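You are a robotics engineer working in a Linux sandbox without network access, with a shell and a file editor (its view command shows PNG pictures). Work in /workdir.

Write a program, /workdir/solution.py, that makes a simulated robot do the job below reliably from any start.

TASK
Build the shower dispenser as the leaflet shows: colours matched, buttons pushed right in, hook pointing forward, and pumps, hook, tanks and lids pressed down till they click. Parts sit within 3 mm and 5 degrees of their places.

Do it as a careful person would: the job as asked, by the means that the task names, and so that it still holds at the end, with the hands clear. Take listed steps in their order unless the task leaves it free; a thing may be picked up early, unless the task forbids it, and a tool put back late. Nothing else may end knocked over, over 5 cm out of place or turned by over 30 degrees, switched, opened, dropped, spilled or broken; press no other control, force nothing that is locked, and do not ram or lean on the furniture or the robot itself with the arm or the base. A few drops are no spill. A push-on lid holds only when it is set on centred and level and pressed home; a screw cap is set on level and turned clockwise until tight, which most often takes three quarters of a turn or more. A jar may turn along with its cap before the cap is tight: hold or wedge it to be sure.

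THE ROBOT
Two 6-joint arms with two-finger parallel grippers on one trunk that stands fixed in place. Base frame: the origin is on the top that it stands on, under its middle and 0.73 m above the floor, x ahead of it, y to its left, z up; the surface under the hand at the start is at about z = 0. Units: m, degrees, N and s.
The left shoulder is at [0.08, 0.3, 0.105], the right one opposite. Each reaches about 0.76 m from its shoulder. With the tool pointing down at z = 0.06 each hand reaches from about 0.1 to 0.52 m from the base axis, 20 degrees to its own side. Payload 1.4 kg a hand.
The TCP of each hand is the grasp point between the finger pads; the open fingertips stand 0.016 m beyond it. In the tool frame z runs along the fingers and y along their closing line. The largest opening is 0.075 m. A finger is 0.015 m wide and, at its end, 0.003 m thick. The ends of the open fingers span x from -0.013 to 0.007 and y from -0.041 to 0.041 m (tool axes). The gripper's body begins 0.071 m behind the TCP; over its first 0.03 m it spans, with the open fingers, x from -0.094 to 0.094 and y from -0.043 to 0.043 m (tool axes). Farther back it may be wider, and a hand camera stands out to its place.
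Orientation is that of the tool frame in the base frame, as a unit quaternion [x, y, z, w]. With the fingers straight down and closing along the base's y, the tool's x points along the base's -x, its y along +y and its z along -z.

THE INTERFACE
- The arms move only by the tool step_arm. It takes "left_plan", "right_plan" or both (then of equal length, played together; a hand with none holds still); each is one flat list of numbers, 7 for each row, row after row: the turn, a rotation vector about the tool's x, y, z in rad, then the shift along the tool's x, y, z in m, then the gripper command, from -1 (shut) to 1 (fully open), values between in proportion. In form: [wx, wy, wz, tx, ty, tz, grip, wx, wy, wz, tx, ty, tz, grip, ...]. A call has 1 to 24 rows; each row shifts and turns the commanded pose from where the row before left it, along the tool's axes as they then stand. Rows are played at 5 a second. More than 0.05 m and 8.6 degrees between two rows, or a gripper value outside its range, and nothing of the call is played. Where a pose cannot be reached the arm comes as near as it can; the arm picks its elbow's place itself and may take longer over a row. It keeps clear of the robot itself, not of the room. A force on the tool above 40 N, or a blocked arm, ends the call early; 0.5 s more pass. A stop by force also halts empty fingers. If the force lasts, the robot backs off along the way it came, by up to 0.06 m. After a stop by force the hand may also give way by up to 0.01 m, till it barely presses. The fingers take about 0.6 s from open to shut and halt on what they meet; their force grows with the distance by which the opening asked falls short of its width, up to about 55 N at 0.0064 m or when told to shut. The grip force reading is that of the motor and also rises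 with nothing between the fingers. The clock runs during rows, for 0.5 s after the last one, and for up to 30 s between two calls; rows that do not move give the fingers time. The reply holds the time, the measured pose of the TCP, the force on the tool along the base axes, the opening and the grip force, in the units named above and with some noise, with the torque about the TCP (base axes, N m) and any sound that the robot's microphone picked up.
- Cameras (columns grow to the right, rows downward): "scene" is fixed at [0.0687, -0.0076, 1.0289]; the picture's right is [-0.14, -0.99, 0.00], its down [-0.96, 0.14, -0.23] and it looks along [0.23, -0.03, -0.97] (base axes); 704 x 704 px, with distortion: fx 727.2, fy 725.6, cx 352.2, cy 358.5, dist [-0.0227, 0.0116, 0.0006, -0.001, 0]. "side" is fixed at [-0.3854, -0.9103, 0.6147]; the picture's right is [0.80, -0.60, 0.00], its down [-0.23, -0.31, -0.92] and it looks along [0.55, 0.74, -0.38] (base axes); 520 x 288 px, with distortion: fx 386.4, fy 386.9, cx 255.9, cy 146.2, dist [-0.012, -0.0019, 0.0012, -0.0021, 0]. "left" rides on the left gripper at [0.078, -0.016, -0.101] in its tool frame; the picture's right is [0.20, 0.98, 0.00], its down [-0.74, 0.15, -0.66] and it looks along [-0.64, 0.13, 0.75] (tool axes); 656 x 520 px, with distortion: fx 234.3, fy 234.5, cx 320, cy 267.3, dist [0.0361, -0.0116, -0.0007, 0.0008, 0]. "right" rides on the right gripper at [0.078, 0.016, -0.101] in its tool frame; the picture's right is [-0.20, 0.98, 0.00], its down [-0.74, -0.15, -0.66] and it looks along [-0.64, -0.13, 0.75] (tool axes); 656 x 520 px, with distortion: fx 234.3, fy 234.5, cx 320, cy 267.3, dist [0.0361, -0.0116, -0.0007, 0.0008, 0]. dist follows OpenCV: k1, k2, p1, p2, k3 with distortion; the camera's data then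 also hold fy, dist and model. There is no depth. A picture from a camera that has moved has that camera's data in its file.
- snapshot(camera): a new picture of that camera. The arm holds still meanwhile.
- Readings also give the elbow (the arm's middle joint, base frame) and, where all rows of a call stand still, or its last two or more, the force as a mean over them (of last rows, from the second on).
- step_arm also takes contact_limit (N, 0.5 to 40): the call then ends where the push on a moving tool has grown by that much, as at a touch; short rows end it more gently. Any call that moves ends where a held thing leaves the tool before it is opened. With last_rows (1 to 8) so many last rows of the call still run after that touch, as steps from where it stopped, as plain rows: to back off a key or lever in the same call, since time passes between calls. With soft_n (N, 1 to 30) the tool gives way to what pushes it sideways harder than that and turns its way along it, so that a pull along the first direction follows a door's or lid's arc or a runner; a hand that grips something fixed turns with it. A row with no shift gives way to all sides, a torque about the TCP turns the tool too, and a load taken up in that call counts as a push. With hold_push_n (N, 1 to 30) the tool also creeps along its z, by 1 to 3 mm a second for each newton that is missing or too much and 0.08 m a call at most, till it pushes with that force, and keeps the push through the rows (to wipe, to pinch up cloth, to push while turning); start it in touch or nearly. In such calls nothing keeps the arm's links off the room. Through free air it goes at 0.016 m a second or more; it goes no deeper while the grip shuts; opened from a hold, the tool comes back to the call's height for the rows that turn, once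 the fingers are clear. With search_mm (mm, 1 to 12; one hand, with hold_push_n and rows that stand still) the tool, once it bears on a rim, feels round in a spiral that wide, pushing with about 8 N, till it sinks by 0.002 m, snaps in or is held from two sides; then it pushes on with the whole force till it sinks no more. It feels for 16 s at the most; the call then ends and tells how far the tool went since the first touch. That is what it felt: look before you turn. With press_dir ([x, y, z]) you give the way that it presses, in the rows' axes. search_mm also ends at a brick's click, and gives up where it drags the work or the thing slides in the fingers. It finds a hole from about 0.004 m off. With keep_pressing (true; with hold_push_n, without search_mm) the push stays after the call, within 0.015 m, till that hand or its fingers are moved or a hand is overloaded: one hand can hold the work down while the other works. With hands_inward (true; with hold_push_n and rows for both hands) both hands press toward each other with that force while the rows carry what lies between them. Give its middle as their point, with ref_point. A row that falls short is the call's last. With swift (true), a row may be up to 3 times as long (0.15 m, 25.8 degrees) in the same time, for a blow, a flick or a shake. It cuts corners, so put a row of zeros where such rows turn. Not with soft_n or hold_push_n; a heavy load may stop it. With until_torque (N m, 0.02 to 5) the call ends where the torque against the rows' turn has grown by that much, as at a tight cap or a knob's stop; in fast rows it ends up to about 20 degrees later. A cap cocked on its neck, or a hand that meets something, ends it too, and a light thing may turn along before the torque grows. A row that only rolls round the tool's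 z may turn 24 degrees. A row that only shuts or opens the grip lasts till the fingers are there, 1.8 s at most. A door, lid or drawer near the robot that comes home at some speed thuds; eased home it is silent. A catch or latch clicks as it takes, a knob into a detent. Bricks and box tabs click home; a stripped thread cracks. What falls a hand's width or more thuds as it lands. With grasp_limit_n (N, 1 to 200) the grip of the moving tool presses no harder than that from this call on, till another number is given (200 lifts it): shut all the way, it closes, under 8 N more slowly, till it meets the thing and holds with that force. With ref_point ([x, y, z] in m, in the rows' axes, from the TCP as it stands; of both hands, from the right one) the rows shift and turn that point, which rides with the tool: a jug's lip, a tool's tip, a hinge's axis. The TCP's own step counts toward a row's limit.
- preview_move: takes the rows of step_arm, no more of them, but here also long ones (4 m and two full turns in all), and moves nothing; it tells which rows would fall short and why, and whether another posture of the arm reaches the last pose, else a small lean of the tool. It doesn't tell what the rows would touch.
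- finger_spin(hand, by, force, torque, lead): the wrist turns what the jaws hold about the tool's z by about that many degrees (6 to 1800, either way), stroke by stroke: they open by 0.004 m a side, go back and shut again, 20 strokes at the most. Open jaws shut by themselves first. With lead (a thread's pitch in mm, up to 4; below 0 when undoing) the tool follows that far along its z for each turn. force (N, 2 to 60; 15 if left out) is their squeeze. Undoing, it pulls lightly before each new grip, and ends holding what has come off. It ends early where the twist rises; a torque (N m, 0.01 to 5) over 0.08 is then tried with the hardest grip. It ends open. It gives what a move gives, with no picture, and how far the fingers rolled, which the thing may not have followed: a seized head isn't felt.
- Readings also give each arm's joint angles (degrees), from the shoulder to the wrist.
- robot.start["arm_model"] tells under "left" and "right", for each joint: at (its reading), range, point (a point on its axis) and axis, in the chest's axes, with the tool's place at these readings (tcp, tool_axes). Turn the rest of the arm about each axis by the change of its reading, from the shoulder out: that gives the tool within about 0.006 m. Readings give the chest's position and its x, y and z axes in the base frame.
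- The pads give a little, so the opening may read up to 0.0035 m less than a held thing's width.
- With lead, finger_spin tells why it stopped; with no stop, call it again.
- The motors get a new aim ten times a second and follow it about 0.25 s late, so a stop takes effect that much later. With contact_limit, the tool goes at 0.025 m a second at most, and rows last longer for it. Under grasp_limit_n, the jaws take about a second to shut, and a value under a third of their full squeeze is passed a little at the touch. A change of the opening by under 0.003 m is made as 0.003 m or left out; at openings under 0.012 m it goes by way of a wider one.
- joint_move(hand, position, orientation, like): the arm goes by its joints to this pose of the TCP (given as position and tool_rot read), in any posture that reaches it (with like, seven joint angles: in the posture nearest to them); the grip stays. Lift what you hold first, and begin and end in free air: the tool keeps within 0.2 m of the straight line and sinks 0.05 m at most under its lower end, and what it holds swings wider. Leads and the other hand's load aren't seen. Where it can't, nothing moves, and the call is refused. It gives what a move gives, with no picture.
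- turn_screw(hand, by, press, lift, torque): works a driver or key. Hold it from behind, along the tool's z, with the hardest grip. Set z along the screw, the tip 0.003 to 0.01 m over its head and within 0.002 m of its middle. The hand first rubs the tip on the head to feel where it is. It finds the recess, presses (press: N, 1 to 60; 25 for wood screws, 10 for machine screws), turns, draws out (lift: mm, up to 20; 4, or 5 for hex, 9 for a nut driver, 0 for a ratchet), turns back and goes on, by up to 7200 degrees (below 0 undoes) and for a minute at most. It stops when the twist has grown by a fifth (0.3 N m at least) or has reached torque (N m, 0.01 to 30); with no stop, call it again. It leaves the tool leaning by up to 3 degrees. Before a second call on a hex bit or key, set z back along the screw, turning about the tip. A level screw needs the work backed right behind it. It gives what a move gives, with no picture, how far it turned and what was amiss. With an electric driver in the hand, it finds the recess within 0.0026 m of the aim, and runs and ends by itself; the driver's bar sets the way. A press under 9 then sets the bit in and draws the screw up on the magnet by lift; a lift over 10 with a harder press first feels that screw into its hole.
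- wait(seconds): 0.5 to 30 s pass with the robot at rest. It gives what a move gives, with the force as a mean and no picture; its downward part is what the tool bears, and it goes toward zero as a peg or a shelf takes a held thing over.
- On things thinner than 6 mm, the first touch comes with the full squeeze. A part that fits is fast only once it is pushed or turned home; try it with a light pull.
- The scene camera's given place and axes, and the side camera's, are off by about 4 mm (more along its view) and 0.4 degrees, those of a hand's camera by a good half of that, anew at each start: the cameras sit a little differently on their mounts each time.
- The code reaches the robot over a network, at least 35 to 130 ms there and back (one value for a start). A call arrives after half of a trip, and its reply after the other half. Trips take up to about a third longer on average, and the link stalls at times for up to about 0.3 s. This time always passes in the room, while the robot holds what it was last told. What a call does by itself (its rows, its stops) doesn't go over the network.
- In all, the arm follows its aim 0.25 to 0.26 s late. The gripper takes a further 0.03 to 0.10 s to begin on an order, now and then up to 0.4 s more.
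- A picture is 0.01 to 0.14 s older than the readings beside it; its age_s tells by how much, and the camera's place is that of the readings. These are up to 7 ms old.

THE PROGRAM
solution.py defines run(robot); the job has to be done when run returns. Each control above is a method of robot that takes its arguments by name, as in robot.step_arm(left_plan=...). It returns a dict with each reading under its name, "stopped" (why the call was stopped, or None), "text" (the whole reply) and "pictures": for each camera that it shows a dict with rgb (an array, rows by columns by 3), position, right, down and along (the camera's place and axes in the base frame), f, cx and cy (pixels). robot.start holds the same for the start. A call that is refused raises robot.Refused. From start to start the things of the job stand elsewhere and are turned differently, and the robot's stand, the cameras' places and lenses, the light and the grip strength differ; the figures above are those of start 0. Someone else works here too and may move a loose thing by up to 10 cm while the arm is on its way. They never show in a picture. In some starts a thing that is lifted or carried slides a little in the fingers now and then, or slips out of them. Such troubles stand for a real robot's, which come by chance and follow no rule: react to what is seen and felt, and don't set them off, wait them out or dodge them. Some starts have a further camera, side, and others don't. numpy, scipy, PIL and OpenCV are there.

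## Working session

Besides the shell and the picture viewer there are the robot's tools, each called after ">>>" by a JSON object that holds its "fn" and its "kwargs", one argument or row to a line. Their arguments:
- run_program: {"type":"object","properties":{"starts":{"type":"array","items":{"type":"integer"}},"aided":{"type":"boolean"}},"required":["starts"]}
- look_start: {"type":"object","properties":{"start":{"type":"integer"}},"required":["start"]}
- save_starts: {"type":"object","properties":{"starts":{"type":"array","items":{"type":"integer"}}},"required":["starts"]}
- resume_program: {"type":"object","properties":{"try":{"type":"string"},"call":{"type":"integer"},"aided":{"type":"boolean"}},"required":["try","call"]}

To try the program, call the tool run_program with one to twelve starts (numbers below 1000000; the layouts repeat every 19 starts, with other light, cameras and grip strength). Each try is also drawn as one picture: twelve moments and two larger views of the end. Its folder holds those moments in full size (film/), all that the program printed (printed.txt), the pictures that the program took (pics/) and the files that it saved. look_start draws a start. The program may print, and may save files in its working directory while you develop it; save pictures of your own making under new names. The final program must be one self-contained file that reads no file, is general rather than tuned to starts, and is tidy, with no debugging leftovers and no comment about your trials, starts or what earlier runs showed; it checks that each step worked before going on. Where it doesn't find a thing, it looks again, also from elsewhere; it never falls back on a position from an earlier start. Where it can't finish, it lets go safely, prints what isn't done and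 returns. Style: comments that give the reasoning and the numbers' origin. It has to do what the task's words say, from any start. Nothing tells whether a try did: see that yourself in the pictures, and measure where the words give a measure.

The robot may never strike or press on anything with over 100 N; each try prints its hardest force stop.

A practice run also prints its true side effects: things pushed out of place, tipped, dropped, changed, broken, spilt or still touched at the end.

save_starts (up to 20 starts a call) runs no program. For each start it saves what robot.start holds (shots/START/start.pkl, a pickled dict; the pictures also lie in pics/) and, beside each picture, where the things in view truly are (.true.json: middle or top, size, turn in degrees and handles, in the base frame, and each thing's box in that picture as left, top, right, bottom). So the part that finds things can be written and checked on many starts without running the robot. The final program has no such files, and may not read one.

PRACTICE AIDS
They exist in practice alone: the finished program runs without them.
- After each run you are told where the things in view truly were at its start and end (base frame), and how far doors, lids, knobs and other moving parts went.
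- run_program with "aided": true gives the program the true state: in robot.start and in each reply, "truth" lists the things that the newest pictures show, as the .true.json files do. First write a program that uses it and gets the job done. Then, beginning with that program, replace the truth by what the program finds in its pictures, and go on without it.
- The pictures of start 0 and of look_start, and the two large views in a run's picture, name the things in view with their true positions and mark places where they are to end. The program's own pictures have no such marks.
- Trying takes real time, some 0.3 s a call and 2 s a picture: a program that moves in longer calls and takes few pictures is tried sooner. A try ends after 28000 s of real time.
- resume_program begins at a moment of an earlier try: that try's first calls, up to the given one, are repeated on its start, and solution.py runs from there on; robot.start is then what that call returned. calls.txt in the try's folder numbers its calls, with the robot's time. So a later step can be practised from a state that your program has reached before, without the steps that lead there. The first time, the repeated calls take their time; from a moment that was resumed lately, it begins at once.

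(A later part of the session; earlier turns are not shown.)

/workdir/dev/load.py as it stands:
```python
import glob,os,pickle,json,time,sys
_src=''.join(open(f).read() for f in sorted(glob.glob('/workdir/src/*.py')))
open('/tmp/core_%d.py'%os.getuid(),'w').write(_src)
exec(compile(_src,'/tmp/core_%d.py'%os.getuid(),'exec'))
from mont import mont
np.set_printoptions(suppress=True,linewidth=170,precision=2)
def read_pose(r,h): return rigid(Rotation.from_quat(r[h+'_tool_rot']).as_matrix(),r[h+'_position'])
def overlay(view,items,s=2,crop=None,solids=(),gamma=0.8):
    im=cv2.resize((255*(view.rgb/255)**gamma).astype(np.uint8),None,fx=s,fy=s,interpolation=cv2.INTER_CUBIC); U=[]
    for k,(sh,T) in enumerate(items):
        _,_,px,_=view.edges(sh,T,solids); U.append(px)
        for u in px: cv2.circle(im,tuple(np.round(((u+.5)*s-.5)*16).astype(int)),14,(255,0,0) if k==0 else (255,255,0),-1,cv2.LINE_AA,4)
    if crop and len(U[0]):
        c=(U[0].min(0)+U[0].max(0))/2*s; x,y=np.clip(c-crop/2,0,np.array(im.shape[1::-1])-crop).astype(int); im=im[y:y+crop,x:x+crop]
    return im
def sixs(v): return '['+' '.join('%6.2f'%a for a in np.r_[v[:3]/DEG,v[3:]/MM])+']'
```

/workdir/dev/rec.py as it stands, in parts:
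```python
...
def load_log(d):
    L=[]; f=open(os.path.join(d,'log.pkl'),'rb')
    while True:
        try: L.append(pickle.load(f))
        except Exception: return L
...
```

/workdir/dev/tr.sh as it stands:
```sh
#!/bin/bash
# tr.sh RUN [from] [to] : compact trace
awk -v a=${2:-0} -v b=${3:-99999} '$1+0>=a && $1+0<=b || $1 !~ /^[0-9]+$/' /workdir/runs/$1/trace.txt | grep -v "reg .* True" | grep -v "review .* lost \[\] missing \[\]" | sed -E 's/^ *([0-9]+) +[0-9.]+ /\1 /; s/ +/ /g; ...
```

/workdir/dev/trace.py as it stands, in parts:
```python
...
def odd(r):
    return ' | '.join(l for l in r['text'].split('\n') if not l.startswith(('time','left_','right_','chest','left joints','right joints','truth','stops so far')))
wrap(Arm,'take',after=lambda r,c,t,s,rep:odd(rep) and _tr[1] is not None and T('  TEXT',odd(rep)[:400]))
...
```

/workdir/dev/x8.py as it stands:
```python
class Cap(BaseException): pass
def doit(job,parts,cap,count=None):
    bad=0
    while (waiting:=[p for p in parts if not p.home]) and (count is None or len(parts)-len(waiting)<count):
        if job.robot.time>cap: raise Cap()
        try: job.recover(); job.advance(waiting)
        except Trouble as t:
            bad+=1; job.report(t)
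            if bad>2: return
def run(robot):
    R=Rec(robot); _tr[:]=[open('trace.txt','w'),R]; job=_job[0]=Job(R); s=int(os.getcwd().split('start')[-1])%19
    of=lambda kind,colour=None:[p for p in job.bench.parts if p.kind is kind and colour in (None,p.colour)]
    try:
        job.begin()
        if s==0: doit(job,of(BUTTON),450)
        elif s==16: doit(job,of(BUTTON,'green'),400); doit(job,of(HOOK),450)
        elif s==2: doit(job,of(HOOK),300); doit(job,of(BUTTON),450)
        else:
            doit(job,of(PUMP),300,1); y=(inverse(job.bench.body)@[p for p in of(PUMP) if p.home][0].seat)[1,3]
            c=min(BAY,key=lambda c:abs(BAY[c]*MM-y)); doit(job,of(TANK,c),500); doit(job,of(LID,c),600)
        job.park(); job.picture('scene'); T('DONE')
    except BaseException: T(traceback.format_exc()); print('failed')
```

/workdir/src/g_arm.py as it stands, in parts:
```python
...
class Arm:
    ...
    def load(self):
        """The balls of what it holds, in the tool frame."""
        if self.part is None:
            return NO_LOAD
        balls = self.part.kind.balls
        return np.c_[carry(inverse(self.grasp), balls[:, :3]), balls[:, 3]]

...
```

```bash
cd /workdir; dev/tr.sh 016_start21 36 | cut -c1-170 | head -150
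```

```text
36 ADVANCE ['hook']
37 pick hook [-51 -194 20] up[-0 -1 -0] cost 3.9 right lean 40 w24 true [-64 -198 20] tilt 90 yaw -158.0, est-true [0.7 -0.4 -0]
37 pick hook [-51 -194 20] up[-0 -1 -0] cost 3.9 right lean 40 w24 true [-64 -198 20] tilt 90 yaw -158.0, est-true [0.7 -0.4 -0]
40 pick hook [-51 -194 20] up[-0 -1 -0] cost 3.1 right lean 40 w24 true [-64 -198 20] tilt 90 yaw -158.0, est-true [1 -0.2 -0.1]
43 settle x3 0.4 [0.20 -0.09 0.23 -0.35 0.04 0.13]
44 glide [1.12 1.35 -1.75] F [-0.8 -0.2 2.3]
45 fingers 0.0 -> 23.0 54.8
46 glide [1.27 0.81 -2.53] F [0.5 0.2 -1.8]
47 hand 0.40/79 [-0.05 -0.20 0.39 -0.42 0.11 0.12] gap 23.0
47 true [-63 -197 57] tilt 90 yaw 18.0, est-true [1.7 -1.3 0.4]
47 place SEAT8 [5 -97 76] up[0 0 1] lean 50
49 hand 0.56/79 [0.17 0.15 -0.20 0.35 -0.13 0.20] gap 23.0
49 true [-11 -97 112] tilt 0 yaw -89.0, est-true [0.8 0.6 -1.4]
53 settle x4 0.5 [-0.06 -0.01 -0.18 0.02 0.22 0.50]
54 hand 0.51/80 [0.11 -1.72 -0.11 -0.24 -0.08 -0.88] gap 23.0
54 true [-8 -97 90] tilt 0 yaw -90.0, est-true [0.2 -0.9 -1]
58 settle x4 0.5 [0.02 -0.12 0.24 0.27 0.20 0.47]
59 hand 0.55/80 [0.18 1.48 -0.18 0.59 0.02 0.38] gap 23.0
59 true [-9 -97 89] tilt 2 yaw -90.0, est-true [0.9 0.5 -0.3]
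63 settle x4 0.8 [0.01 -0.26 0.04 -0.60 -0.06 -0.40]
64 hand 0.49/80 [0.06 -0.56 0.02 -0.00 -0.01 -0.45] gap 23.0
64 true [-9 -98 89] tilt 0 yaw -90.0, est-true [0.9 -0.4 -0.5]
64 gate [-0.87 0.10 -0.01 -0.06 -0.93 0.02]
65 glide [-0.78 -0.15 0.44] F [0.5 0.5 2.5]
67 hand 0.52/72 [0.10 -0.47 -0.03 -0.03 -0.02 -0.27] gap 23.0
67 true [-9 -97 78] tilt 1 yaw -90.0, est-true [0.3 -0.7 -0.1]
67 sink True [-0.73 -0.14 0.45]
68 fingers 31.0 -> 31.1 0.0
69 glide [-1.69 1.16 -2.02] F [-0.1 -1.2 -2.3]
69 ADVANCE ['hook']
69 push hook right cost 1.3 lean 10
71 TROUBLE the hook is not in its seat
71 ADVANCE ['hook']
74 review False lost [] missing ['hook']
74 TROUBLE missing
74 ADVANCE ['hook']
75 review False lost [] missing ['hook']
75 TROUBLE missing
75 ADVANCE ['blue button', 'pink button', 'green button']
76 review False lost [] missing ['hook']
76 pick blue button [-43 -358 19] up[0.52 -0.03 0.85] cost 1.6 right lean 19 w36 true [-44 -358 19] tilt 35 yaw 6.0, est-true [0.6 0.2 -0]
76 pick pink button [-84 175 23] up[0 0 1] cost 3.7 left lean 30 w36 true [-84 175 23] tilt 0 yaw -90.0, est-true [0.4 0.1 -0]
76 pick green button [-81 273 23] up[-0 0 1] cost 3.8 left lean 0 w38 true [-81 273 23] tilt 0 yaw -90.0, est-true [0.5 0.1 -0]
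76 pick blue button [-43 -358 19] up[0.52 -0.03 0.85] cost 1.6 right lean 19 w36 true [-44 -358 19] tilt 35 yaw 6.0, est-true [0.6 0.2 -0]
78 review True lost [] missing ['hook']
78 pick blue button [-43 -359 19] up[0.59 0.01 0.81] cost 0.9 right lean 14 w36 true [-44 -358 19] tilt 35 yaw 6.0, est-true [1 -1.2 -0.3]
80 settle x2 0.8 [0.16 0.01 0.01 0.67 0.48 0.16]
81 glide [0.41 0.68 -1.45] F [-0.3 -0.9 2.8]
82 fingers 0.0 -> 35.0 55.0
83 glide [-0.73 0.95 -1.81] F [0 -0.4 -1.8]
84 hand 0.94/26 [-0.01 -0.21 -0.04 -0.00 -0.00 1.10] gap 35.0
84 true [-44 -358 64] tilt 35 yaw 6.0, est-true [0.7 -1 -1]
84 place SEAT19 [-41 77 38] up[0 0 1] lean 50
87 hand 0.80/26 [0.12 -0.21 -0.14 -0.38 0.06 0.86] gap 35.0
87 true [-74 72 61] tilt 2 yaw 90.0, est-true [1.2 -0.1 0.2]
88 glide [-0.77 -0.8 1.34] F [0.6 -0.1 2.1]
89 settle x1 0.3 [-0.15 0.38 0.05 2.54 0.20 -3.55]
90 hand 0.54/26 [0.10 0.04 -0.05 -0.88 0.03 -0.48] gap 35.0
90 true [-68 77 38] tilt 1 yaw 91.0, est-true [1.6 -0 1.1]
90 gate [-0.11 0.39 0.07 -3.90 -0.02 1.10]
91 glide [0.45 -0.18 0.25] F [-0.7 -1.9 1.1]
93 hand 0.56/26 [-0.07 -0.12 0.13 -0.40 -0.02 0.57] gap 35.0
93 true [-42 77 37] tilt 1 yaw 91.0, est-true [2.5 -0.1 1]
93 sink True [0.98 -0.06 -0.01]
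94 fingers 43.0 -> 43.1 0.1
95 glide [-2.3 -0.56 -0.87] F [1.1 -4.4 -0.4]
95 ADVANCE ['blue button', 'pink button', 'green button']
95 push blue button right cost 1.2 lean 55
98 measure 7.8 0.80/48 [-0.58 -3.22 -0.97 -7.77 -0.54 -1.03] true [-42 77 37] tilt 4 yaw 91.0, est-true [0.7 -0.5 -0]
101 settle x3 0.6 [0.28 0.04 0.01 -0.42 1.19 -0.65]
102 glide [-3.22 0.78 -0.9] F [-3.3 5.3 -0.5]
103 bear 6 [-2.32 -0.51 -1.49] F [-5.1 1.3 0.7] lag 1.8
104 bear 12 [-1.07 -1.09 -2.36] F [-9.2 -2.9 0.3] lag 3.4
105 bear 18 [0.39 -2.04 -2.8] F [-15.3 1 3.6] lag 4.9
106 bear 24 [1.37 -2.56 -4.04] F [-21.3 1.5 3.7] lag 6.6
107 bear 30 [2.33 -2.47 -6.35] F [-25.5 0.8 5] lag 8.1
108 bear 36 [3.66 -3.24 -8.28] F [-30.3 -0.2 5.9] lag 9.6
110 glide [-3.63 0.3 -1.55] F [2.4 -5.1 -0.4]
111 measure 4.1 0.81/45 [-0.35 -1.19 -1.66 -4.11 -0.74 -0.75] true [-38 77 37] tilt 0 yaw 90.0, est-true [0.4 -0.7 0.3]
111 TROUBLE the blue button did not go home
111 ADVANCE ['blue button', 'pink button', 'green button']
111 push blue button right cost 1.2 lean 55
113 measure 3.2 0.83/44 [0.06 -2.11 -1.32 -3.22 -0.41 -0.95] true [-38 77 37] tilt 0 yaw 90.0, est-true [1.3 -0.4 0.1]
116 settle x3 0.6 [0.04 -0.23 0.17 0.53 -1.18 0.81]
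117 glide [-3.22 1.1 -0.2] F [-3.1 3.8 -0.5]
118 bear 6 [-2.71 -1.42 -2.36] F [-4.1 -2.6 -0.3] lag 1.7
119 bear 12 [-1.46 -1.29 -2.25] F [-9 -0.4 2.5] lag 3.2
120 bear 18 [-0.17 -1.92 -2.74] F [-16.1 1.8 4.3] lag 4.8
121 bear 24 [0.99 -1.95 -4.53] F [-20.5 -0.6 3.8] lag 6.3
122 bear 30 [2.13 -2.29 -6.46] F [-25.1 -2 5.4] lag 7.9
123 bear 36 [3.11 -2.71 -8.82] F [-32.1 0.7 6] lag 9.5
125 glide [-2.59 -0.17 -1.62] F [2.1 -8.5 0.1]
126 measure 3.6 0.81/44 [-0.33 -1.90 -1.76 -3.57 -0.67 -0.72] true [-37 77 37] tilt 0 yaw 90.0, est-true [-0.1 -0.7 0.3]
126 TROUBLE the blue button did not go home
126 ADVANCE ['blue button', 'pink button', 'green button']
126 push blue button right cost 1.2 lean 55
128 measure 3.5 0.82/44 [-0.20 -1.57 -1.67 -3.50 -0.72 -0.76] true [-37 77 37] tilt 0 yaw 90.0, est-true [-0 -0.7 0.2]
131 settle x3 1.0 [0.01 0.09 0.21 0.01 -0.98 -0.38]
132 glide [-2.62 0.59 -0.21] F [-2.1 4.7 -0.8]
133 bear 6 [-1.79 0.02 -0.84] F [-4.2 -1.1 0.1] lag 1.8
134 bear 12 [-0.65 -0.24 -2.54] F [-10.8 1.6 1.5] lag 3.3
135 bear 18 [0.44 -0.56 -2.97] F [-15.2 0.1 2.4] lag 4.9
136 bear 24 [1.6 -1.61 -6.53] F [-21.4 2 2.7] lag 6.5
137 bear 30 [2.66 -2.04 -7.91] F [-24.3 -0.1 4.5] lag 8.0
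138 bear 36 [3.71 -2.39 -8.91] F [-30.6 -4.1 6.4] lag 9.6
140 glide [-3.48 -0.44 -1.07] F [1.4 -5.4 0.7]
141 measure 3.4 0.82/44 [-0.37 -0.81 -1.27 -3.37 -0.77 -0.85] true [-37 77 37] tilt 0 yaw 90.0, est-true [0.1 -0.8 0.2]
141 TROUBLE the blue button did not go home
145 DONE
```

```bash
cd /workdir && dev/tr.sh 016_start19 36 | cut -c1-170 | grep -v " pick \| hand \|settle" | head -120; cd dev; python3 looks.py ../runs/016_start21 71 98 141 54 >/dev/null
```

```text
37 ADVANCE ['blue button', 'pink button', 'green button']
49 glide [-1.2 0.41 2.53] F [0.3 0.2 2.3]
50 fingers 0.0 -> 35.1 55.3
51 glide [-1.78 -0.95 -6.75] F [0.4 -0.9 -2.2]
52 true [-65 187 52] tilt 1 yaw 134.0, est-true [0.5 0.1 0.4]
52 place SEAT19 [-41 13 38] up[0 0 1] lean 41
54 true [-76 14 61] tilt 1 yaw 90.0, est-true [-0.4 -0.2 0.9]
55 glide [0.09 -0.03 -0.91] F [0.2 -0.5 1.2]
61 true [-61 12 38] tilt 2 yaw 90.0, est-true [-1.1 0.6 1.2]
63 true [-62 13 37] tilt 1 yaw 90.0, est-true [-1 -0.1 1.1]
63 gate [0.15 0.11 0.01 -0.48 -0.12 0.13]
64 glide [1.05 -0.19 -0.25] F [-2.3 -3.3 -0.2]
66 true [-39 13 37] tilt 2 yaw 90.0, est-true [-0.1 0 1.1]
66 sink True [1.36 0.01 0.13]
67 fingers 43.0 -> 43.0 0.1
68 glide [0.66 -0.68 -1.52] F [1.2 4.5 0.5]
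68 ADVANCE ['blue button', 'pink button', 'green button']
68 push pink button right cost 1.3 lean 60
70 measure 7.2 0.46/23 [0.57 -0.11 -0.68 -7.17 0.17 -0.22] true [-38 13 37] tilt 0 yaw 90.0, est-true [-2.7 0.2 0.8]
73 glide [-3.9 1.41 -2.88] F [-4.1 3.3 -1]
74 bear 6 [-3.25 0.88 -3.39] F [-3.3 -1 1.1] lag 2.7
75 bear 12 [-2.32 0.71 -3.81] F [-10.3 0 0.5] lag 4.4
76 bear 18 [-1.61 -0.15 -6.04] F [-15.1 1.8 2] lag 6.1
77 bear 24 [-0.52 -0.77 -6.3] F [-20.3 0.3 2.9] lag 7.8
78 bear 30 [0.28 -0.91 -8.06] F [-23.7 0.9 3.6] lag 9.6
79 bear 36 [2.99 -1.73 -10.17] F [-30.8 2 5.7] lag 11.7
81 glide [29.3 0.73 -6.94] F [19.9 -2.6 -1.5]
82 measure -0.6 0.57/13 [-0.48 1.11 0.13 0.58 -0.05 0.55] true [-41 12 38] tilt 3 yaw 93.0, est-true [8.1 0.9 0.5]
82 ADVANCE ['blue button', 'green button']
92 glide [-0.13 -0.17 0.19] F [0 0.5 1.7]
93 fingers 0.0 -> 35.3 54.8
94 glide [-0.22 -0.2 -2.16] F [-0.2 0.1 -3.4]
95 true [-61 -290 63] tilt 0 yaw 70.0, est-true [1.9 -0.8 -0.5]
95 place stage [-100 -50 23] up[0 0 1] lean 1
97 true [-101 -56 62] tilt 2 yaw 90.0, est-true [0 3 -4.5]
98 glide [-0.19 -2.44 -1.03] F [1.3 -0.6 1]
99 glide [-0.16 -1.62 -0.8] F [-0.1 1.4 2.2]
100 fingers 43.0 -> 43.3 0.1
101 glide [0.77 -1.18 -4.49] F [-0.9 -0.6 -2.5]
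103 review True lost ['hook'] missing []
106 glide [-0.93 -0.51 -0.79] F [-0.1 -0.5 1.3]
107 fingers 0.0 -> 34.9 55.2
108 glide [0.61 -0.93 -3.27] F [1 1.6 -2.3]
109 true [-99 -54 100] tilt 1 yaw 89.0, est-true [-1.8 2.1 -3.7]
109 place SEAT19 [-40 77 38] up[0 0 1] lean 43
111 reg right False 0.40/205 x6 [0.12 -0.41 -1.17 -1.66 -0.59 -2.00]
111 true [-78 71 62] tilt 2 yaw 92.0, est-true [0.3 1.6 -0.3]
112 glide [-1.72 -2.68 -2.03] F [-0.4 1.1 2.8]
115 reg right False 0.43/164 x6 [0.01 -0.03 -0.09 -0.12 -0.03 -0.15]
115 true [-62 75 37] tilt 2 yaw 91.0, est-true [0.2 1.6 0.8]
115 gate [-0.01 -0.30 0.20 0.67 -0.36 -0.21]
116 glide [-2.96 -0.42 0.63] F [-2.2 -3.7 0]
117 bear 4 [-1.32 -0.3 1.31] F [-2.4 0.4 -0.5] lag 3.9
119 true [-42 75 38] tilt 2 yaw 91.0, est-true [1.2 2.6 -0.4]
119 sink True [-0.31 0.55 -0.36]
120 fingers 43.0 -> 42.8 0.0
121 glide [-0.28 -1.32 -5.97] F [0.6 3.3 -0.8]
121 ADVANCE ['blue button', 'green button']
121 push blue button right cost 1.2 lean 55
123 reg right False 0.30/156 x6 [0.36 -0.04 -1.11 -0.16 -0.99 -2.25]
123 measure 9.0 0.76/43 [-0.69 -2.49 -0.79 -9.00 0.38 -0.47] true [-43 75 38] tilt 4 yaw 91.0, est-true [0.5 2.4 -0.5]
127 glide [-5.16 1.21 -0.24] F [-2.8 2.9 -0.5]
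128 bear 6 [-4.9 1.69 -1.48] F [-5 0 0.2] lag 2.1
129 bear 12 [-3.7 1.34 -1.8] F [-9.7 -2.3 1.7] lag 3.8
130 bear 18 [-2.28 0.6 -2.57] F [-15.2 0.3 1.6] lag 5.3
131 bear 24 [-1.11 0.37 -4.6] F [-21.2 1.6 4] lag 7.4
132 bear 30 [0.37 -0.48 -7.4] F [-26.6 -2.1 3.9] lag 9.4
133 bear 36 [46.65 -51.58 -4.77] F [-16 -9.2 2.8] lag 8.0
135 glide [0.89 -1.13 -1.57] F [2 -2.4 -2]
136 reg right False 0.07/161 x6 [0.00 -0.00 -0.00 -0.00 -0.00 -0.01]
136 TROUBLE the blue button is not in its seat
136 ADVANCE ['blue button', 'green button']
140 review False lost [] missing ['blue button']
143 review True lost [] missing ['blue button']
145 glide [0.12 -1.57 -0.07] F [1.2 1.1 1.4]
146 fingers 0.0 -> 37.2 54.6
147 glide [-1.01 -1.07 0.13] F [-1 -0.2 -1.3]
148 reg left False 0.42/24 x6 [0.01 0.01 0.01 0.01 -0.07 -0.02]
148 true [-121 249 66] tilt 0 yaw 82.0, est-true [-0.2 0.8 -0.4]
148 place stage [-100 60 23] up[0 0 1] lean 1
150 reg left False 0.06/230 x6 [0.02 0.09 0.13 0.49 -0.82 -0.65]
150 true [-101 62 67] tilt 2 yaw 90.0, est-true [-0.3 -1.9 0.1]
151 glide [-0.4 1.5 1.07] F [-0.3 -0.9 1]
152 glide [0.1 0.67 1.85] F [-1 -0.1 0.8]
153 fingers 45.0 -> 45.1 0.1
154 glide [1.04 1.49 -0.26] F [-1.3 0.7 -2.2]
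160 reg right False 0.09/385 x6 [0.01 -0.01 -0.05 0.01 -0.05 -0.07]
160 review True lost [] missing ['blue button']
163 glide [-1.25 0.33 0.78] F [1.4 -0.1 1.6]
164 fingers 0.0 -> 35.3 55.2
165 glide [-0.63 -0.6 -3.69] F [1.1 0.3 -2.6]
166 reg right False 0.10/283 x6 [0.00 -0.00 -0.00 0.00 -0.00 -0.00]
166 true [-99 63 60] tilt 0 yaw 91.0, est-true [1.9 1.7 1.1]
166 place SEAT19 [-41 -51 38] up[0 0 1] lean 41
168 reg right False 0.13/195 x6 [0.00 -0.00 -0.00 0.00 -0.00 -0.00]
168 true [-77 -55 62] tilt 1 yaw 90.0, est-true [-0.3 1.1 -0.7]
169 glide [0.6 -2.83 -3.49] F [-1.2 0.8 2]
174 reg right False 0.14/180 x6 [0.00 -0.00 -0.00 0.00 -0.00 -0.00]
174 true [-62 -53 39] tilt 1 yaw 90.0, est-true [-1 1.8 -1.2]
174 gate [-0.00 0.12 0.19 -0.52 -0.16 -0.25]
175 glide [-0.85 -0.54 -0.03] F [-1.6 -3.6 -1.7]
177 reg right False 0.15/184 x6 [0.00 -0.00 -0.00 0.00 -0.00 -0.00]
177 true [-41 -54 37] tilt 1 yaw 90.0, est-true [-1.2 1.6 -1.4]
177 sink True [-1.73 -1.4 -2.44]
178 fingers 43.0 -> 43.3 0.1
179 glide [-1.09 -0.58 -3.09] F [1 3.5 0.5]
179 ADVANCE ['blue button', 'green button']
179 push green button right cost 1.2 lean 60
181 reg right False 0.15/89 x6 [0.00 -0.00 -0.00 -0.00 -0.00 -0.00]
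181 TROUBLE the green button is not in its seat
181 ADVANCE ['blue button', 'green button']
184 review False lost [] missing ['blue button']
184 TROUBLE there is no way to take the green button
185 DONE
```

View /workdir/v/a.png

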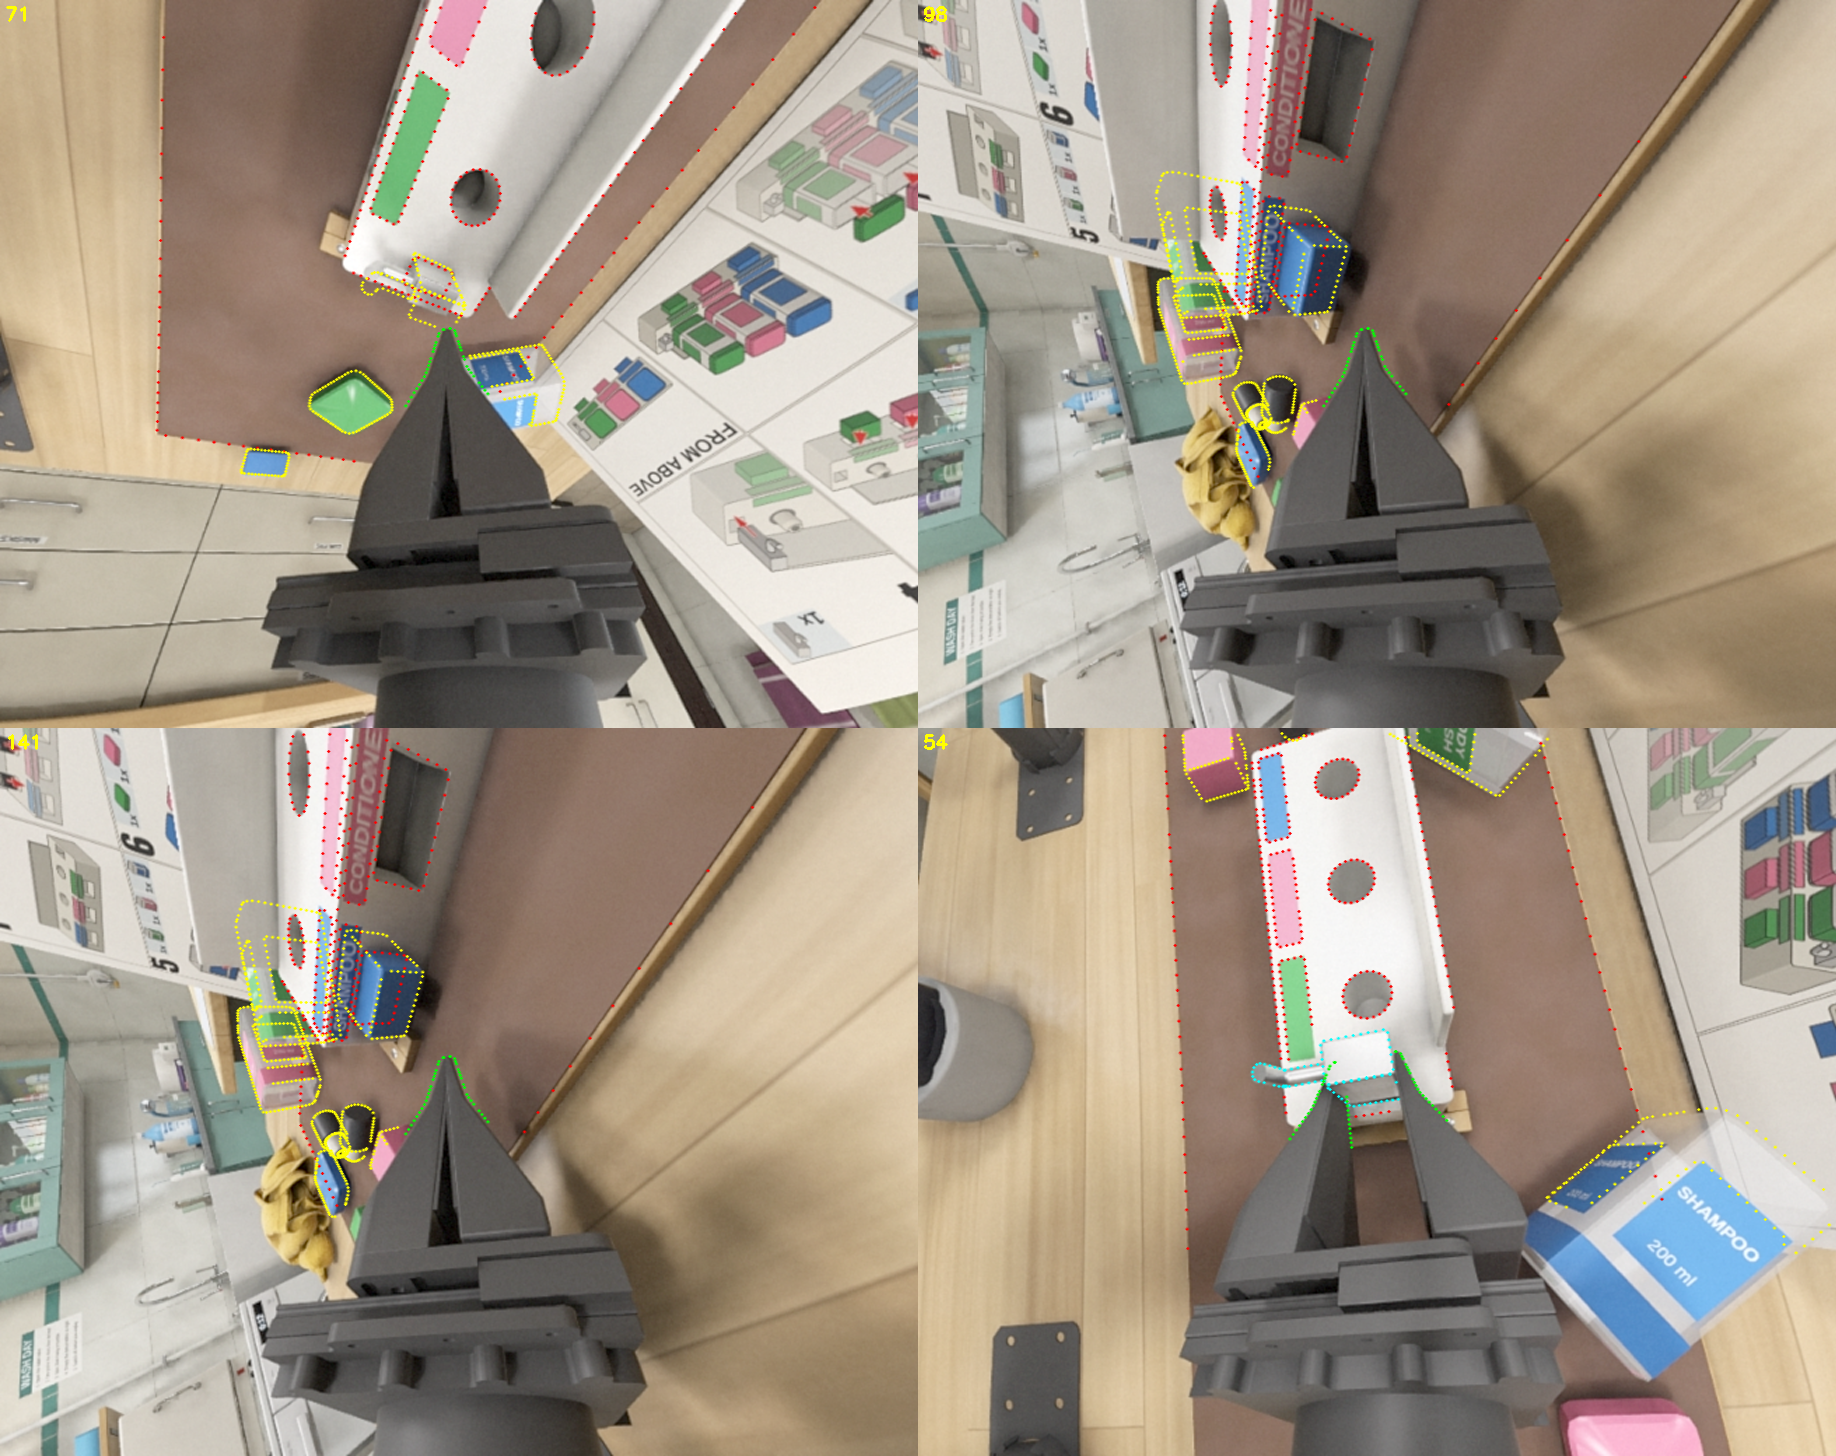

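```bash
cd /workdir && dev/tr.sh 016_start22 75 | cut -c1-150 | grep -v " pick \| hand \|ADVANCE" | tail -n +14 | head -100;  dev/tr.sh 016_start35 36 100 | cut -c1-170 | grep -v " hand \|ADVANCE" | tail -32
```

```text
94 settle x1 0.3 [0.00 -0.03 -0.06 0.55 -0.09 -0.28]
95 glide [-0.19 0.5 2.05] F [-0.2 0.2 2.1]
96 fingers 0.0 -> 53.3 57.1
97 glide [-2.77 0.63 -2.9] F [1.2 -0.7 -2]
98 true [91 -187 125] tilt 1 yaw -90.0, est-true [0.1 -0.2 0.4]
98 place SEAT16 [7 77 110] up[0 0 1] lean 40
102 true [-60 75 130] tilt 2 yaw 180.0, est-true [-0.5 0.7 0.2]
103 glide [-2.94 -1.72 -2.4] F [-2 -4.5 -2.5]
106 settle x3 0.7 [-0.10 0.19 -0.09 -0.62 -0.84 0.58]
107 true [8 78 128] tilt 1 yaw -180.0, est-true [-0.2 -0.1 1.1]
107 gate [-0.17 -0.42 0.04 0.31 0.85 0.57]
108 glide [0.11 0.65 1.38] F [0.3 5.9 5.1]
110 true [8 77 111] tilt 0 yaw -180.0, est-true [-0.5 0.8 0.5]
110 sink True [0.03 0.81 2.02]
111 fingers 61.0 -> 61.2 0.0
112 glide [-0.78 -2.37 2.37] F [-1.7 -6.9 -2.9]
112 push blue tank left cost 1.2 lean 20
118 measure 1.9 0.57/134 [0.11 0.17 -0.18 0.94 0.27 1.92] true [8 77 111] tilt 0 yaw 180.0, est-true [0.4 0.3 0.4]
119 settle x1 0.8 [-0.07 0.69 0.01 0.19 -0.71 -0.05]
120 glide [-0.79 -0.64 0.51] F [3.1 -2.1 2.1]
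121 fingers 0.0 -> 53.1 56.8
122 glide [-0.99 -0.45 2.12] F [3.4 -2.2 3.5]
123 bear 6 [-0.98 0.62 1.14] F [-1.8 0.1 3.7] lag 1.5
124 bear 12 [-1.76 0.94 0.02] F [0.7 0.3 10.2] lag 2.8
125 bear 18 [-2.65 0.92 -0.69] F [0.7 -2 18.9] lag 4.2
126 bear 24 [-4.87 2.34 -4.46] F [1.9 -1.4 22.6] lag 5.2
127 TEXT heard: snap
127 bear 30 [-6.02 2.02 -6.37] F [-0.2 -3.1 32.2] lag 6.9
129 fingers 61.0 -> 61.0 0.0
130 glide [0.95 1.25 1.49] F [-3.4 1.4 -3.7]
131 measure 0.9 0.64/119 [0.08 0.14 -0.04 0.54 0.28 0.95] true [7 77 110] tilt 0 yaw 180.0, est-true [1 0.3 0.4]
136 review True lost ['green tank'] missing []
138 settle x2 1.3 [-0.00 -0.39 0.16 -0.47 1.17 0.17]
139 glide [0.11 -0.85 -0.31] F [-0.9 0.8 1.8]
140 fingers 0.0 -> 53.5 56.5
141 glide [1.39 -0.86 -0.86] F [0.2 0.3 -2.8]
142 true [-12 340 58] tilt 0 yaw 12.0, est-true [-5.3 1.2 -3.6]
142 place SEAT4 [7 77 162] up[0 0 1] lean 20
144 true [6 75 191] tilt 1 yaw 0.0, est-true [0.4 -0.1 0.1]
145 settle x1 0.7 [-0.18 0.53 0.07 -0.04 0.64 0.11]
146 true [7 78 169] tilt 2 yaw 1.0, est-true [0.5 -0.3 -0.3]
146 gate [0.47 0.51 0.23 -0.01 0.71 -0.34]
147 glide [0.29 -0.31 1.09] F [2.8 -2.6 2]
149 true [8 77 164] tilt 1 yaw 0.0, est-true [0.2 0.3 -0.9]
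149 sink True [0.69 0.35 1.13]
150 fingers 61.0 -> 61.4 0.1
151 glide [0.24 0.84 1.37] F [-3.6 2.2 -4.1]
151 push blue lid left cost 1.6 lean 20
153 measure 1.5 0.92/55 [0.33 -0.10 0.50 -0.37 0.19 1.46] true [7 77 161] tilt 0 yaw 0.0, est-true [0.1 0.2 0.5]
155 settle x2 0.5 [0.11 -0.09 -0.11 0.66 -0.07 0.36]
156 glide [0.05 -0.4 2.29] F [3.1 -3.3 4.7]
157 bear 6 [-0.87 -1.05 1.51] F [-0.6 -0.1 3.5] lag 1.7
158 bear 12 [-1.74 -1.15 0.82] F [0.1 0.5 10] lag 3.0
159 bear 18 [-2.11 -0.55 -0.07] F [-1 1.4 14.6] lag 4.3
160 TEXT heard: snap
160 bear 24 [-4.34 -0.54 -3.79] F [1.4 0.1 21.6] lag 5.0
162 glide [1.54 1.43 2.25] F [-0.6 0.6 -0.2]
163 measure 0.4 0.92/38 [0.49 -0.02 0.06 -0.27 0.05 0.44] true [7 77 160] tilt 0 yaw 0.0, est-true [0.2 0.1 0.4]
166 DONE
83 TEXT head pan, tilt: [-18.5, 59.9]
83 glide [-1.31 1.12 -2.34] F [1.2 -0.4 -2.5]
84 reg right False 0.16/43 x6 [0.00 0.00 -0.00 0.01 -0.00 0.00]
84 true [-64 -195 54] tilt 89 yaw -12.0, est-true [-1.1 -3 0.6]
84 place stage [-90 -300 34] up[0 0 1] lean 50
85 TEXT head pan, tilt: [-18.5, 59.9]
86 TEXT head pan, tilt: [-18.5, 59.9]
87 true [-87 -285 100] tilt 2 yaw 180.0, est-true [2.8 -0.3 -1.2]
88 TEXT head pan, tilt: [-18.5, 59.9]
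88 glide [0.06 -2.74 6.85] F [-0.2 0.3 5.9]
89 TEXT head pan, tilt: [-18.5, 59.9]
89 glide [0.81 -3.08 17.32] F [-3.2 2.3 10.8]
90 TEXT head pan, tilt: [-18.5, 59.9]
90 fingers 31.0 -> 31.0 7.2
91 TEXT head pan, tilt: [-18.5, 59.9]
91 glide [-0.67 -0.04 -2.45] F [1.2 -0.9 -3.4]
91 pick hook [-90 -300 34] up[0 0 1] cost 1.3 right lean 10 w16 true [-86 -282 36] tilt 0 yaw 162.0, est-true [-4 -5.5 -0.5]
92 TEXT head pan, tilt: [-18.5, 59.9]
93 TEXT head pan, tilt: [-18.5, 59.9]
94 review True lost [] missing ['pump', 'pump', 'green button']
94 pick hook [-89 -294 34] up[0 -0 1] cost 1.7 right lean 10 w16 true [-86 -282 36] tilt 0 yaw 162.0, est-true [1.4 -0.4 -0.5]
95 TEXT head pan, tilt: [-18.5, 59.9]
96 review True lost [] missing ['pump', 'pump', 'green button']
96 pick hook [-89 -294 34] up[0 -0 1] cost 1.2 right lean 10 w16 true [-86 -282 36] tilt 0 yaw 162.0, est-true [0.8 0 -0.5]
97 TEXT head pan, tilt: [-18.5, 59.9]
97 settle x1 0.7 [0.27 -0.26 0.00 -0.68 0.39 -0.71]
98 TEXT head pan, tilt: [-18.5, 59.9]
98 glide [0.31 -1.32 0.43] F [-0.5 -0.5 1.2]
99 TEXT head pan, tilt: [-18.5, 59.9]
99 fingers 0.0 -> 15.2 53.4
100 TEXT head pan, tilt: [-18.5, 59.9]
100 glide [0.2 -0.15 -3.64] F [0.8 -1 -2.6]
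```

View /workdir/runs/016_start19/film.png

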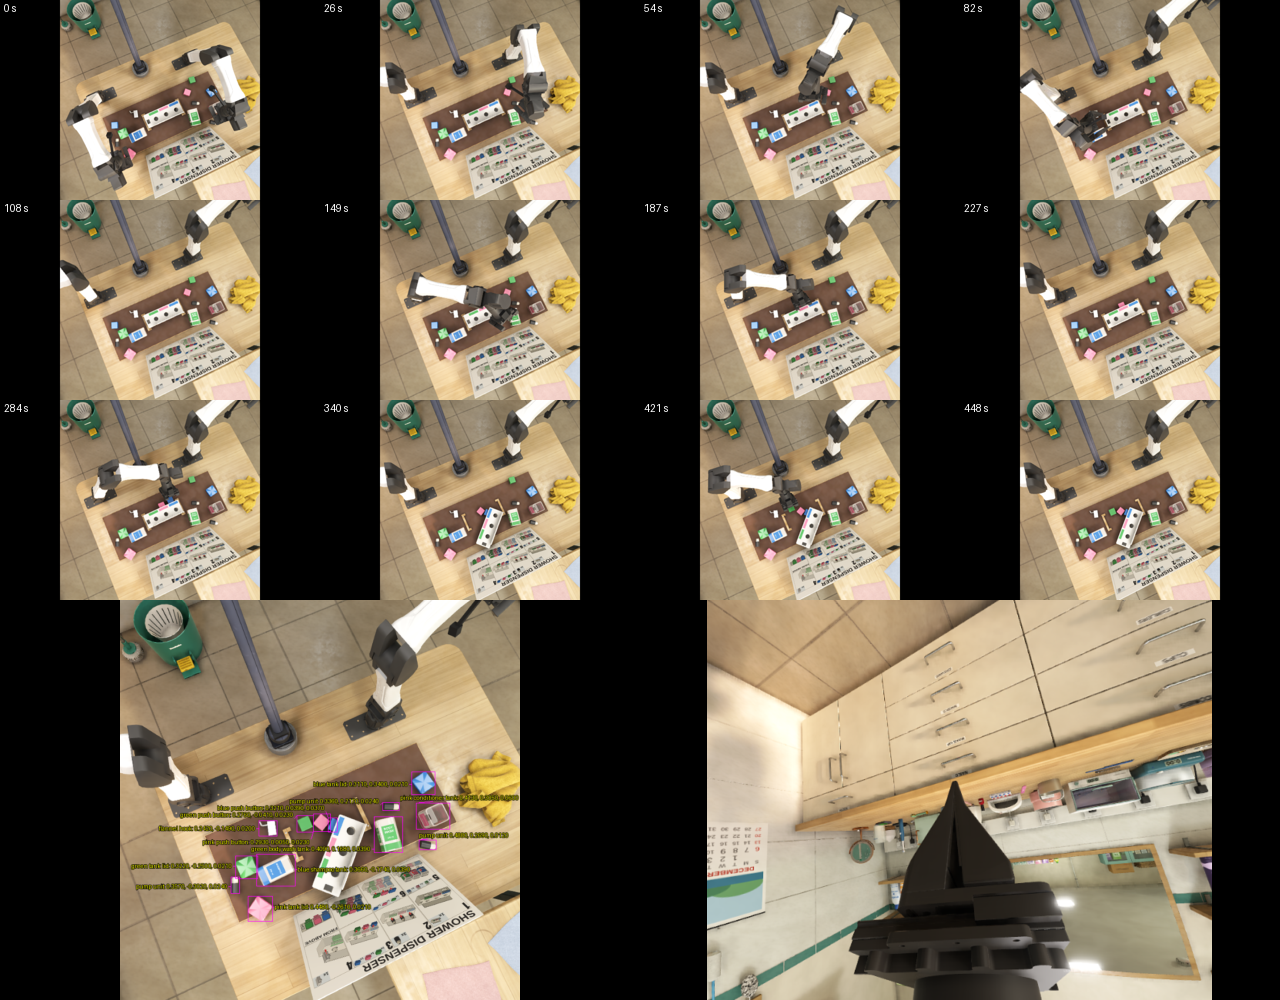

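```bash
cd /workdir && sed -i "s/'stops so far')/'stops so far','head pan')/" dev/trace.py; dev/tr.sh 016_start35 30 84 | grep -v "head pan" | cut -c1-190 | grep -v " hand \|ADVANCE" | tail -42; cd dev; python3 - <<'EOF'
import pickle,glob,rec
for s in range(19):
    st=pickle.load(open(f'../shots/{s}/start.pkl','rb')); print(s,[k for k in st if 'head' in k],list(st['pictures']),st['pictures']['scene']['rgb'].shape,np.round(st['pictures']['scene']['position'],2) if 0 else [round(x,2) for x in st['pictures']['scene']['position']],end=' | ')
L=rec.load_log('../runs/016_start35'); print(); print([k for k in L[0][2]]); print(L[5][2]['text'][-300:]); print([(r['pictures']['scene']['position'],r['pictures']['scene']['along']) for n,k,r in L if 'pictures' in r and 'scene' in r['pictures']][:3])
EOF
python3 looks.py ../runs/016_start35 84 87 >/dev/null
```

```text
35 pick green button [-80 273 23] up[0 0 1] cost 10.4 right lean 10 w36 true [-81 273 23] tilt 0 yaw -90.0, est-true [1.1 -0.2 -0]
35 pick green button [-80 273 23] up[0 0 1] cost 10.4 right lean 10 w36 true [-81 273 23] tilt 0 yaw -90.0, est-true [1.1 -0.2 -0]
38 review True lost [] missing ['pump', 'pump', 'blue button']
38 pick green button [-79 273 23] up[-0 0 1] cost 9.8 right lean 10 w36 true [-81 273 23] tilt 0 yaw -90.0, est-true [2 0.1 -0.2]
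41 settle x3 0.9 [0.16 -0.00 0.11 -0.79 0.45 0.27]
42 glide [-0.26 -0.56 -1.6] F [1.1 4.7 0.9]
43 fingers 0.0 -> 35.0 53.1
44 glide [-0.48 -1.17 -5.66] F [-0.6 -0.3 -2.7]
45 true [-81 272 56] tilt 1 yaw -89.0, est-true [1.4 0 0.2]
45 place SEAT12 [-48 -51 38] up[0 0 1] lean 10
47 true [-70 -49 65] tilt 1 yaw -90.0, est-true [1.4 0.5 -1.1]
48 glide [-1.21 -0.36 -0.88] F [-0.4 -1.3 1.6]
51 settle x3 0.7 [-0.11 -0.16 -0.06 -0.59 -0.63 -0.25]
52 true [-64 -52 39] tilt 1 yaw -90.0, est-true [0.9 0.1 0.6]
55 settle x3 0.4 [0.30 0.22 0.35 0.76 0.71 -0.18]
56 true [-64 -51 38] tilt 1 yaw -91.0, est-true [0.2 0.5 0.4]
56 gate [-0.23 0.78 -0.32 -1.30 0.52 0.41]
57 glide [-3.23 0.46 0.22] F [-4.7 -0.1 0]
58 bear 4 [-1.97 0.42 0.38] F [-3.5 2.2 0.2] lag 5.9
60 true [-51 -51 37] tilt 1 yaw -90.0, est-true [-0.1 0.8 1.1]
60 sink True [-3.65 0.83 0.05]
61 fingers 43.0 -> 43.0 0.0
62 glide [-0.06 -0.77 1.18] F [2.8 -0.4 2.1]
62 push green button left cost 2.0 lean 55
68 TROUBLE the left arm was stopped (out of reach)
68 push green button left cost 3.4 lean 55
70 TROUBLE the green button is not in its seat
75 review False lost [] missing ['pump', 'pump', 'blue button', 'green button']
75 TROUBLE missing
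76 review False lost [] missing ['pump', 'pump', 'blue button', 'green button']
76 pick hook [-50 -190 20] up[-0 -1 -0] cost 4.0 right lean 40 w24 true [-62 -197 20] tilt 90 yaw -145.0, est-true [1.2 0.8 0]
76 pick hook [-50 -190 20] up[-0 -1 -0] cost 4.0 right lean 40 w24 true [-62 -197 20] tilt 90 yaw -145.0, est-true [1.2 0.8 0]
78 reg right False 0.40/63 x6 [0.29 0.18 -0.33 1.39 -0.83 0.43]
78 review True lost [] missing ['pump', 'pump', 'green button']
78 pick hook [-53 -193 20] up[-0 -1 -0] cost 3.4 right lean 40 w24 true [-62 -197 20] tilt 90 yaw -145.0, est-true [-1.4 -2.9 0.3]
80 settle x2 0.3 [-0.10 0.19 0.00 -0.19 0.01 0.31]
81 glide [0.58 -1.17 3.11] F [-0.2 1 1.8]
82 fingers 0.0 -> 23.2 53.0
83 glide [-1.31 1.12 -2.34] F [1.2 -0.4 -2.5]
84 reg right False 0.16/43 x6 [0.00 0.00 -0.00 0.01 -0.00 0.00]
84 true [-64 -195 54] tilt 89 yaw -12.0, est-true [-1.1 -3 0.6]
84 place stage [-90 -300 34] up[0 0 1] lean 50
0 [] ['scene', 'right', 'left', 'side'] (704, 704, 3) [np.float64(0.07), np.float64(-0.01), np.float64(1.03)] | 1 [] ['scene', 'right', 'left', 'side'] (704, 704, 3) [np.float64(0.35), np.float64(0.11), np.float64(1.11)] | 2 [] ['scene', 'right', 'left', 'side'] (704, 704, 3) [np.float64(0.05), np.float64(0.06), np.float64(1.05)] | 3 [] ['scene', 'right', 'left', 'side'] (704, 704, 3) [np.float64(-0.07), np.float64(-0.11), np.float64(1.04)] | 4 [] ['scene', 'right', 'left', 'side'] (704, 704, 3) [np.float64(0.06), np.float64(0.02), np.float64(1.07)] | 5 [] ['scene', 'right', 'left', 'side'] (704, 704, 3) [np.float64(-0.14), np.float64(0.14), np.float64(1.38)] | 6 [] ['scene', 'right', 'left', 'side'] (704, 704, 3) [np.float64(-0.09), np.float64(-0.18), np.float64(1.02)] | 7 [] ['scene', 'right', 'left', 'side'] (704, 704, 3) [np.float64(-0.1), np.float64(0.02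), np.float64(1.09)] | 8 [] ['scene', 'right', 'left', 'side'] (704, 704, 3) [np.float64(0.4), np.float64(-0.23), np.float64(1.43)] | 9 [] ['scene', 'right', 'left', 'side'] (704, 704, 3) [np.float64(0.08), np.float64(-0.08), np.float64(1.07)] | 10 [] ['scene', 'right', 'left', 'side'] (704, 704, 3) [np.float64(0.07), np.float64(0.21), np.float64(1.02)] | 11 [] ['scene', 'right', 'left', 'side'] (704, 704, 3) [np.float64(0.01), np.float64(-0.12), np.float64(1.04)] | 12 [] ['scene', 'right', 'left', 'side'] (704, 704, 3) [np.float64(0.31), np.float64(0.07), np.float64(1.09)] | 13 [] ['scene', 'right', 'left', 'side'] (704, 704, 3) [np.float64(-0.03), np.float64(-0.02), np.float64(1.11)] | 14 [] ['scene', 'right', 'left', 'side'] (704, 704, 3) [np.float64(-0.25), np.float64(0.15), np.float64(1.42)] | 15 [] ['scene', 'right', 'left', 'side'] (704, 704, 3) [np.float64(-0.1), np.float64(-0.0), np.float64(1.06)] | 16 [] ['scene', 'right', 'left', 'side'] (704, 704, 3) [np.float64(0.35), np.float64(-0.3), np.float64(1.11)] | 17 [] ['scene', 'right', 'left', 'side'] (704, 704, 3) [np.float64(-0.13), np.float64(0.01), np.float64(1.02)] | 18 [] ['scene', 'right', 'left', 'side'] (704, 704, 3) [np.float64(0.27), np.float64(-0.04), np.float64(1.06)] | 
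['stopped', 'text', 'time', 'left_position', 'left_tool_rot', 'left_wrist_force', 'left_torque', 'left_finger_gap', 'left_grip_force', 'left_joint angles', 'left_elbow', 'right_position', 'right_tool_rot', 'right_wrist_force', 'right_torque', 'right_finger_gap', 'right_grip_force', 'right_joint angles', 'right_elbow', 'chest position', 'chest axes', 'head pan, tilt', 'truth', 'pictures', 'arm_model']
ht_joint angles: [-78.4, -10.3, 0.0, 74.6, 74.8, 90.8, -0.6]
right_elbow: [0.0552, -0.2729, 0.3649]
right joints allow a turn about the tool's z of: [120.0, -120.0]
chest position: [-0.0002, 0.0001, 0.1049]
chest axes: [[1.0, 0.0, 0.0], [0.0, 1.0, 0.0], [0.0, 0.0, 1.0]]
head pan, tilt: [-18.5, 59.9]
[(array([-0.096 , -0.0214,  0.6277]), array([ 0.4764, -0.159 , -0.8648])), (array([-0.096 , -0.0214,  0.6277]), array([ 0.4764, -0.159 , -0.8648])), (array([-0.096 , -0.0214,  0.6277]), array([ 0.4764, -0.159 , -0.8648]))]
```

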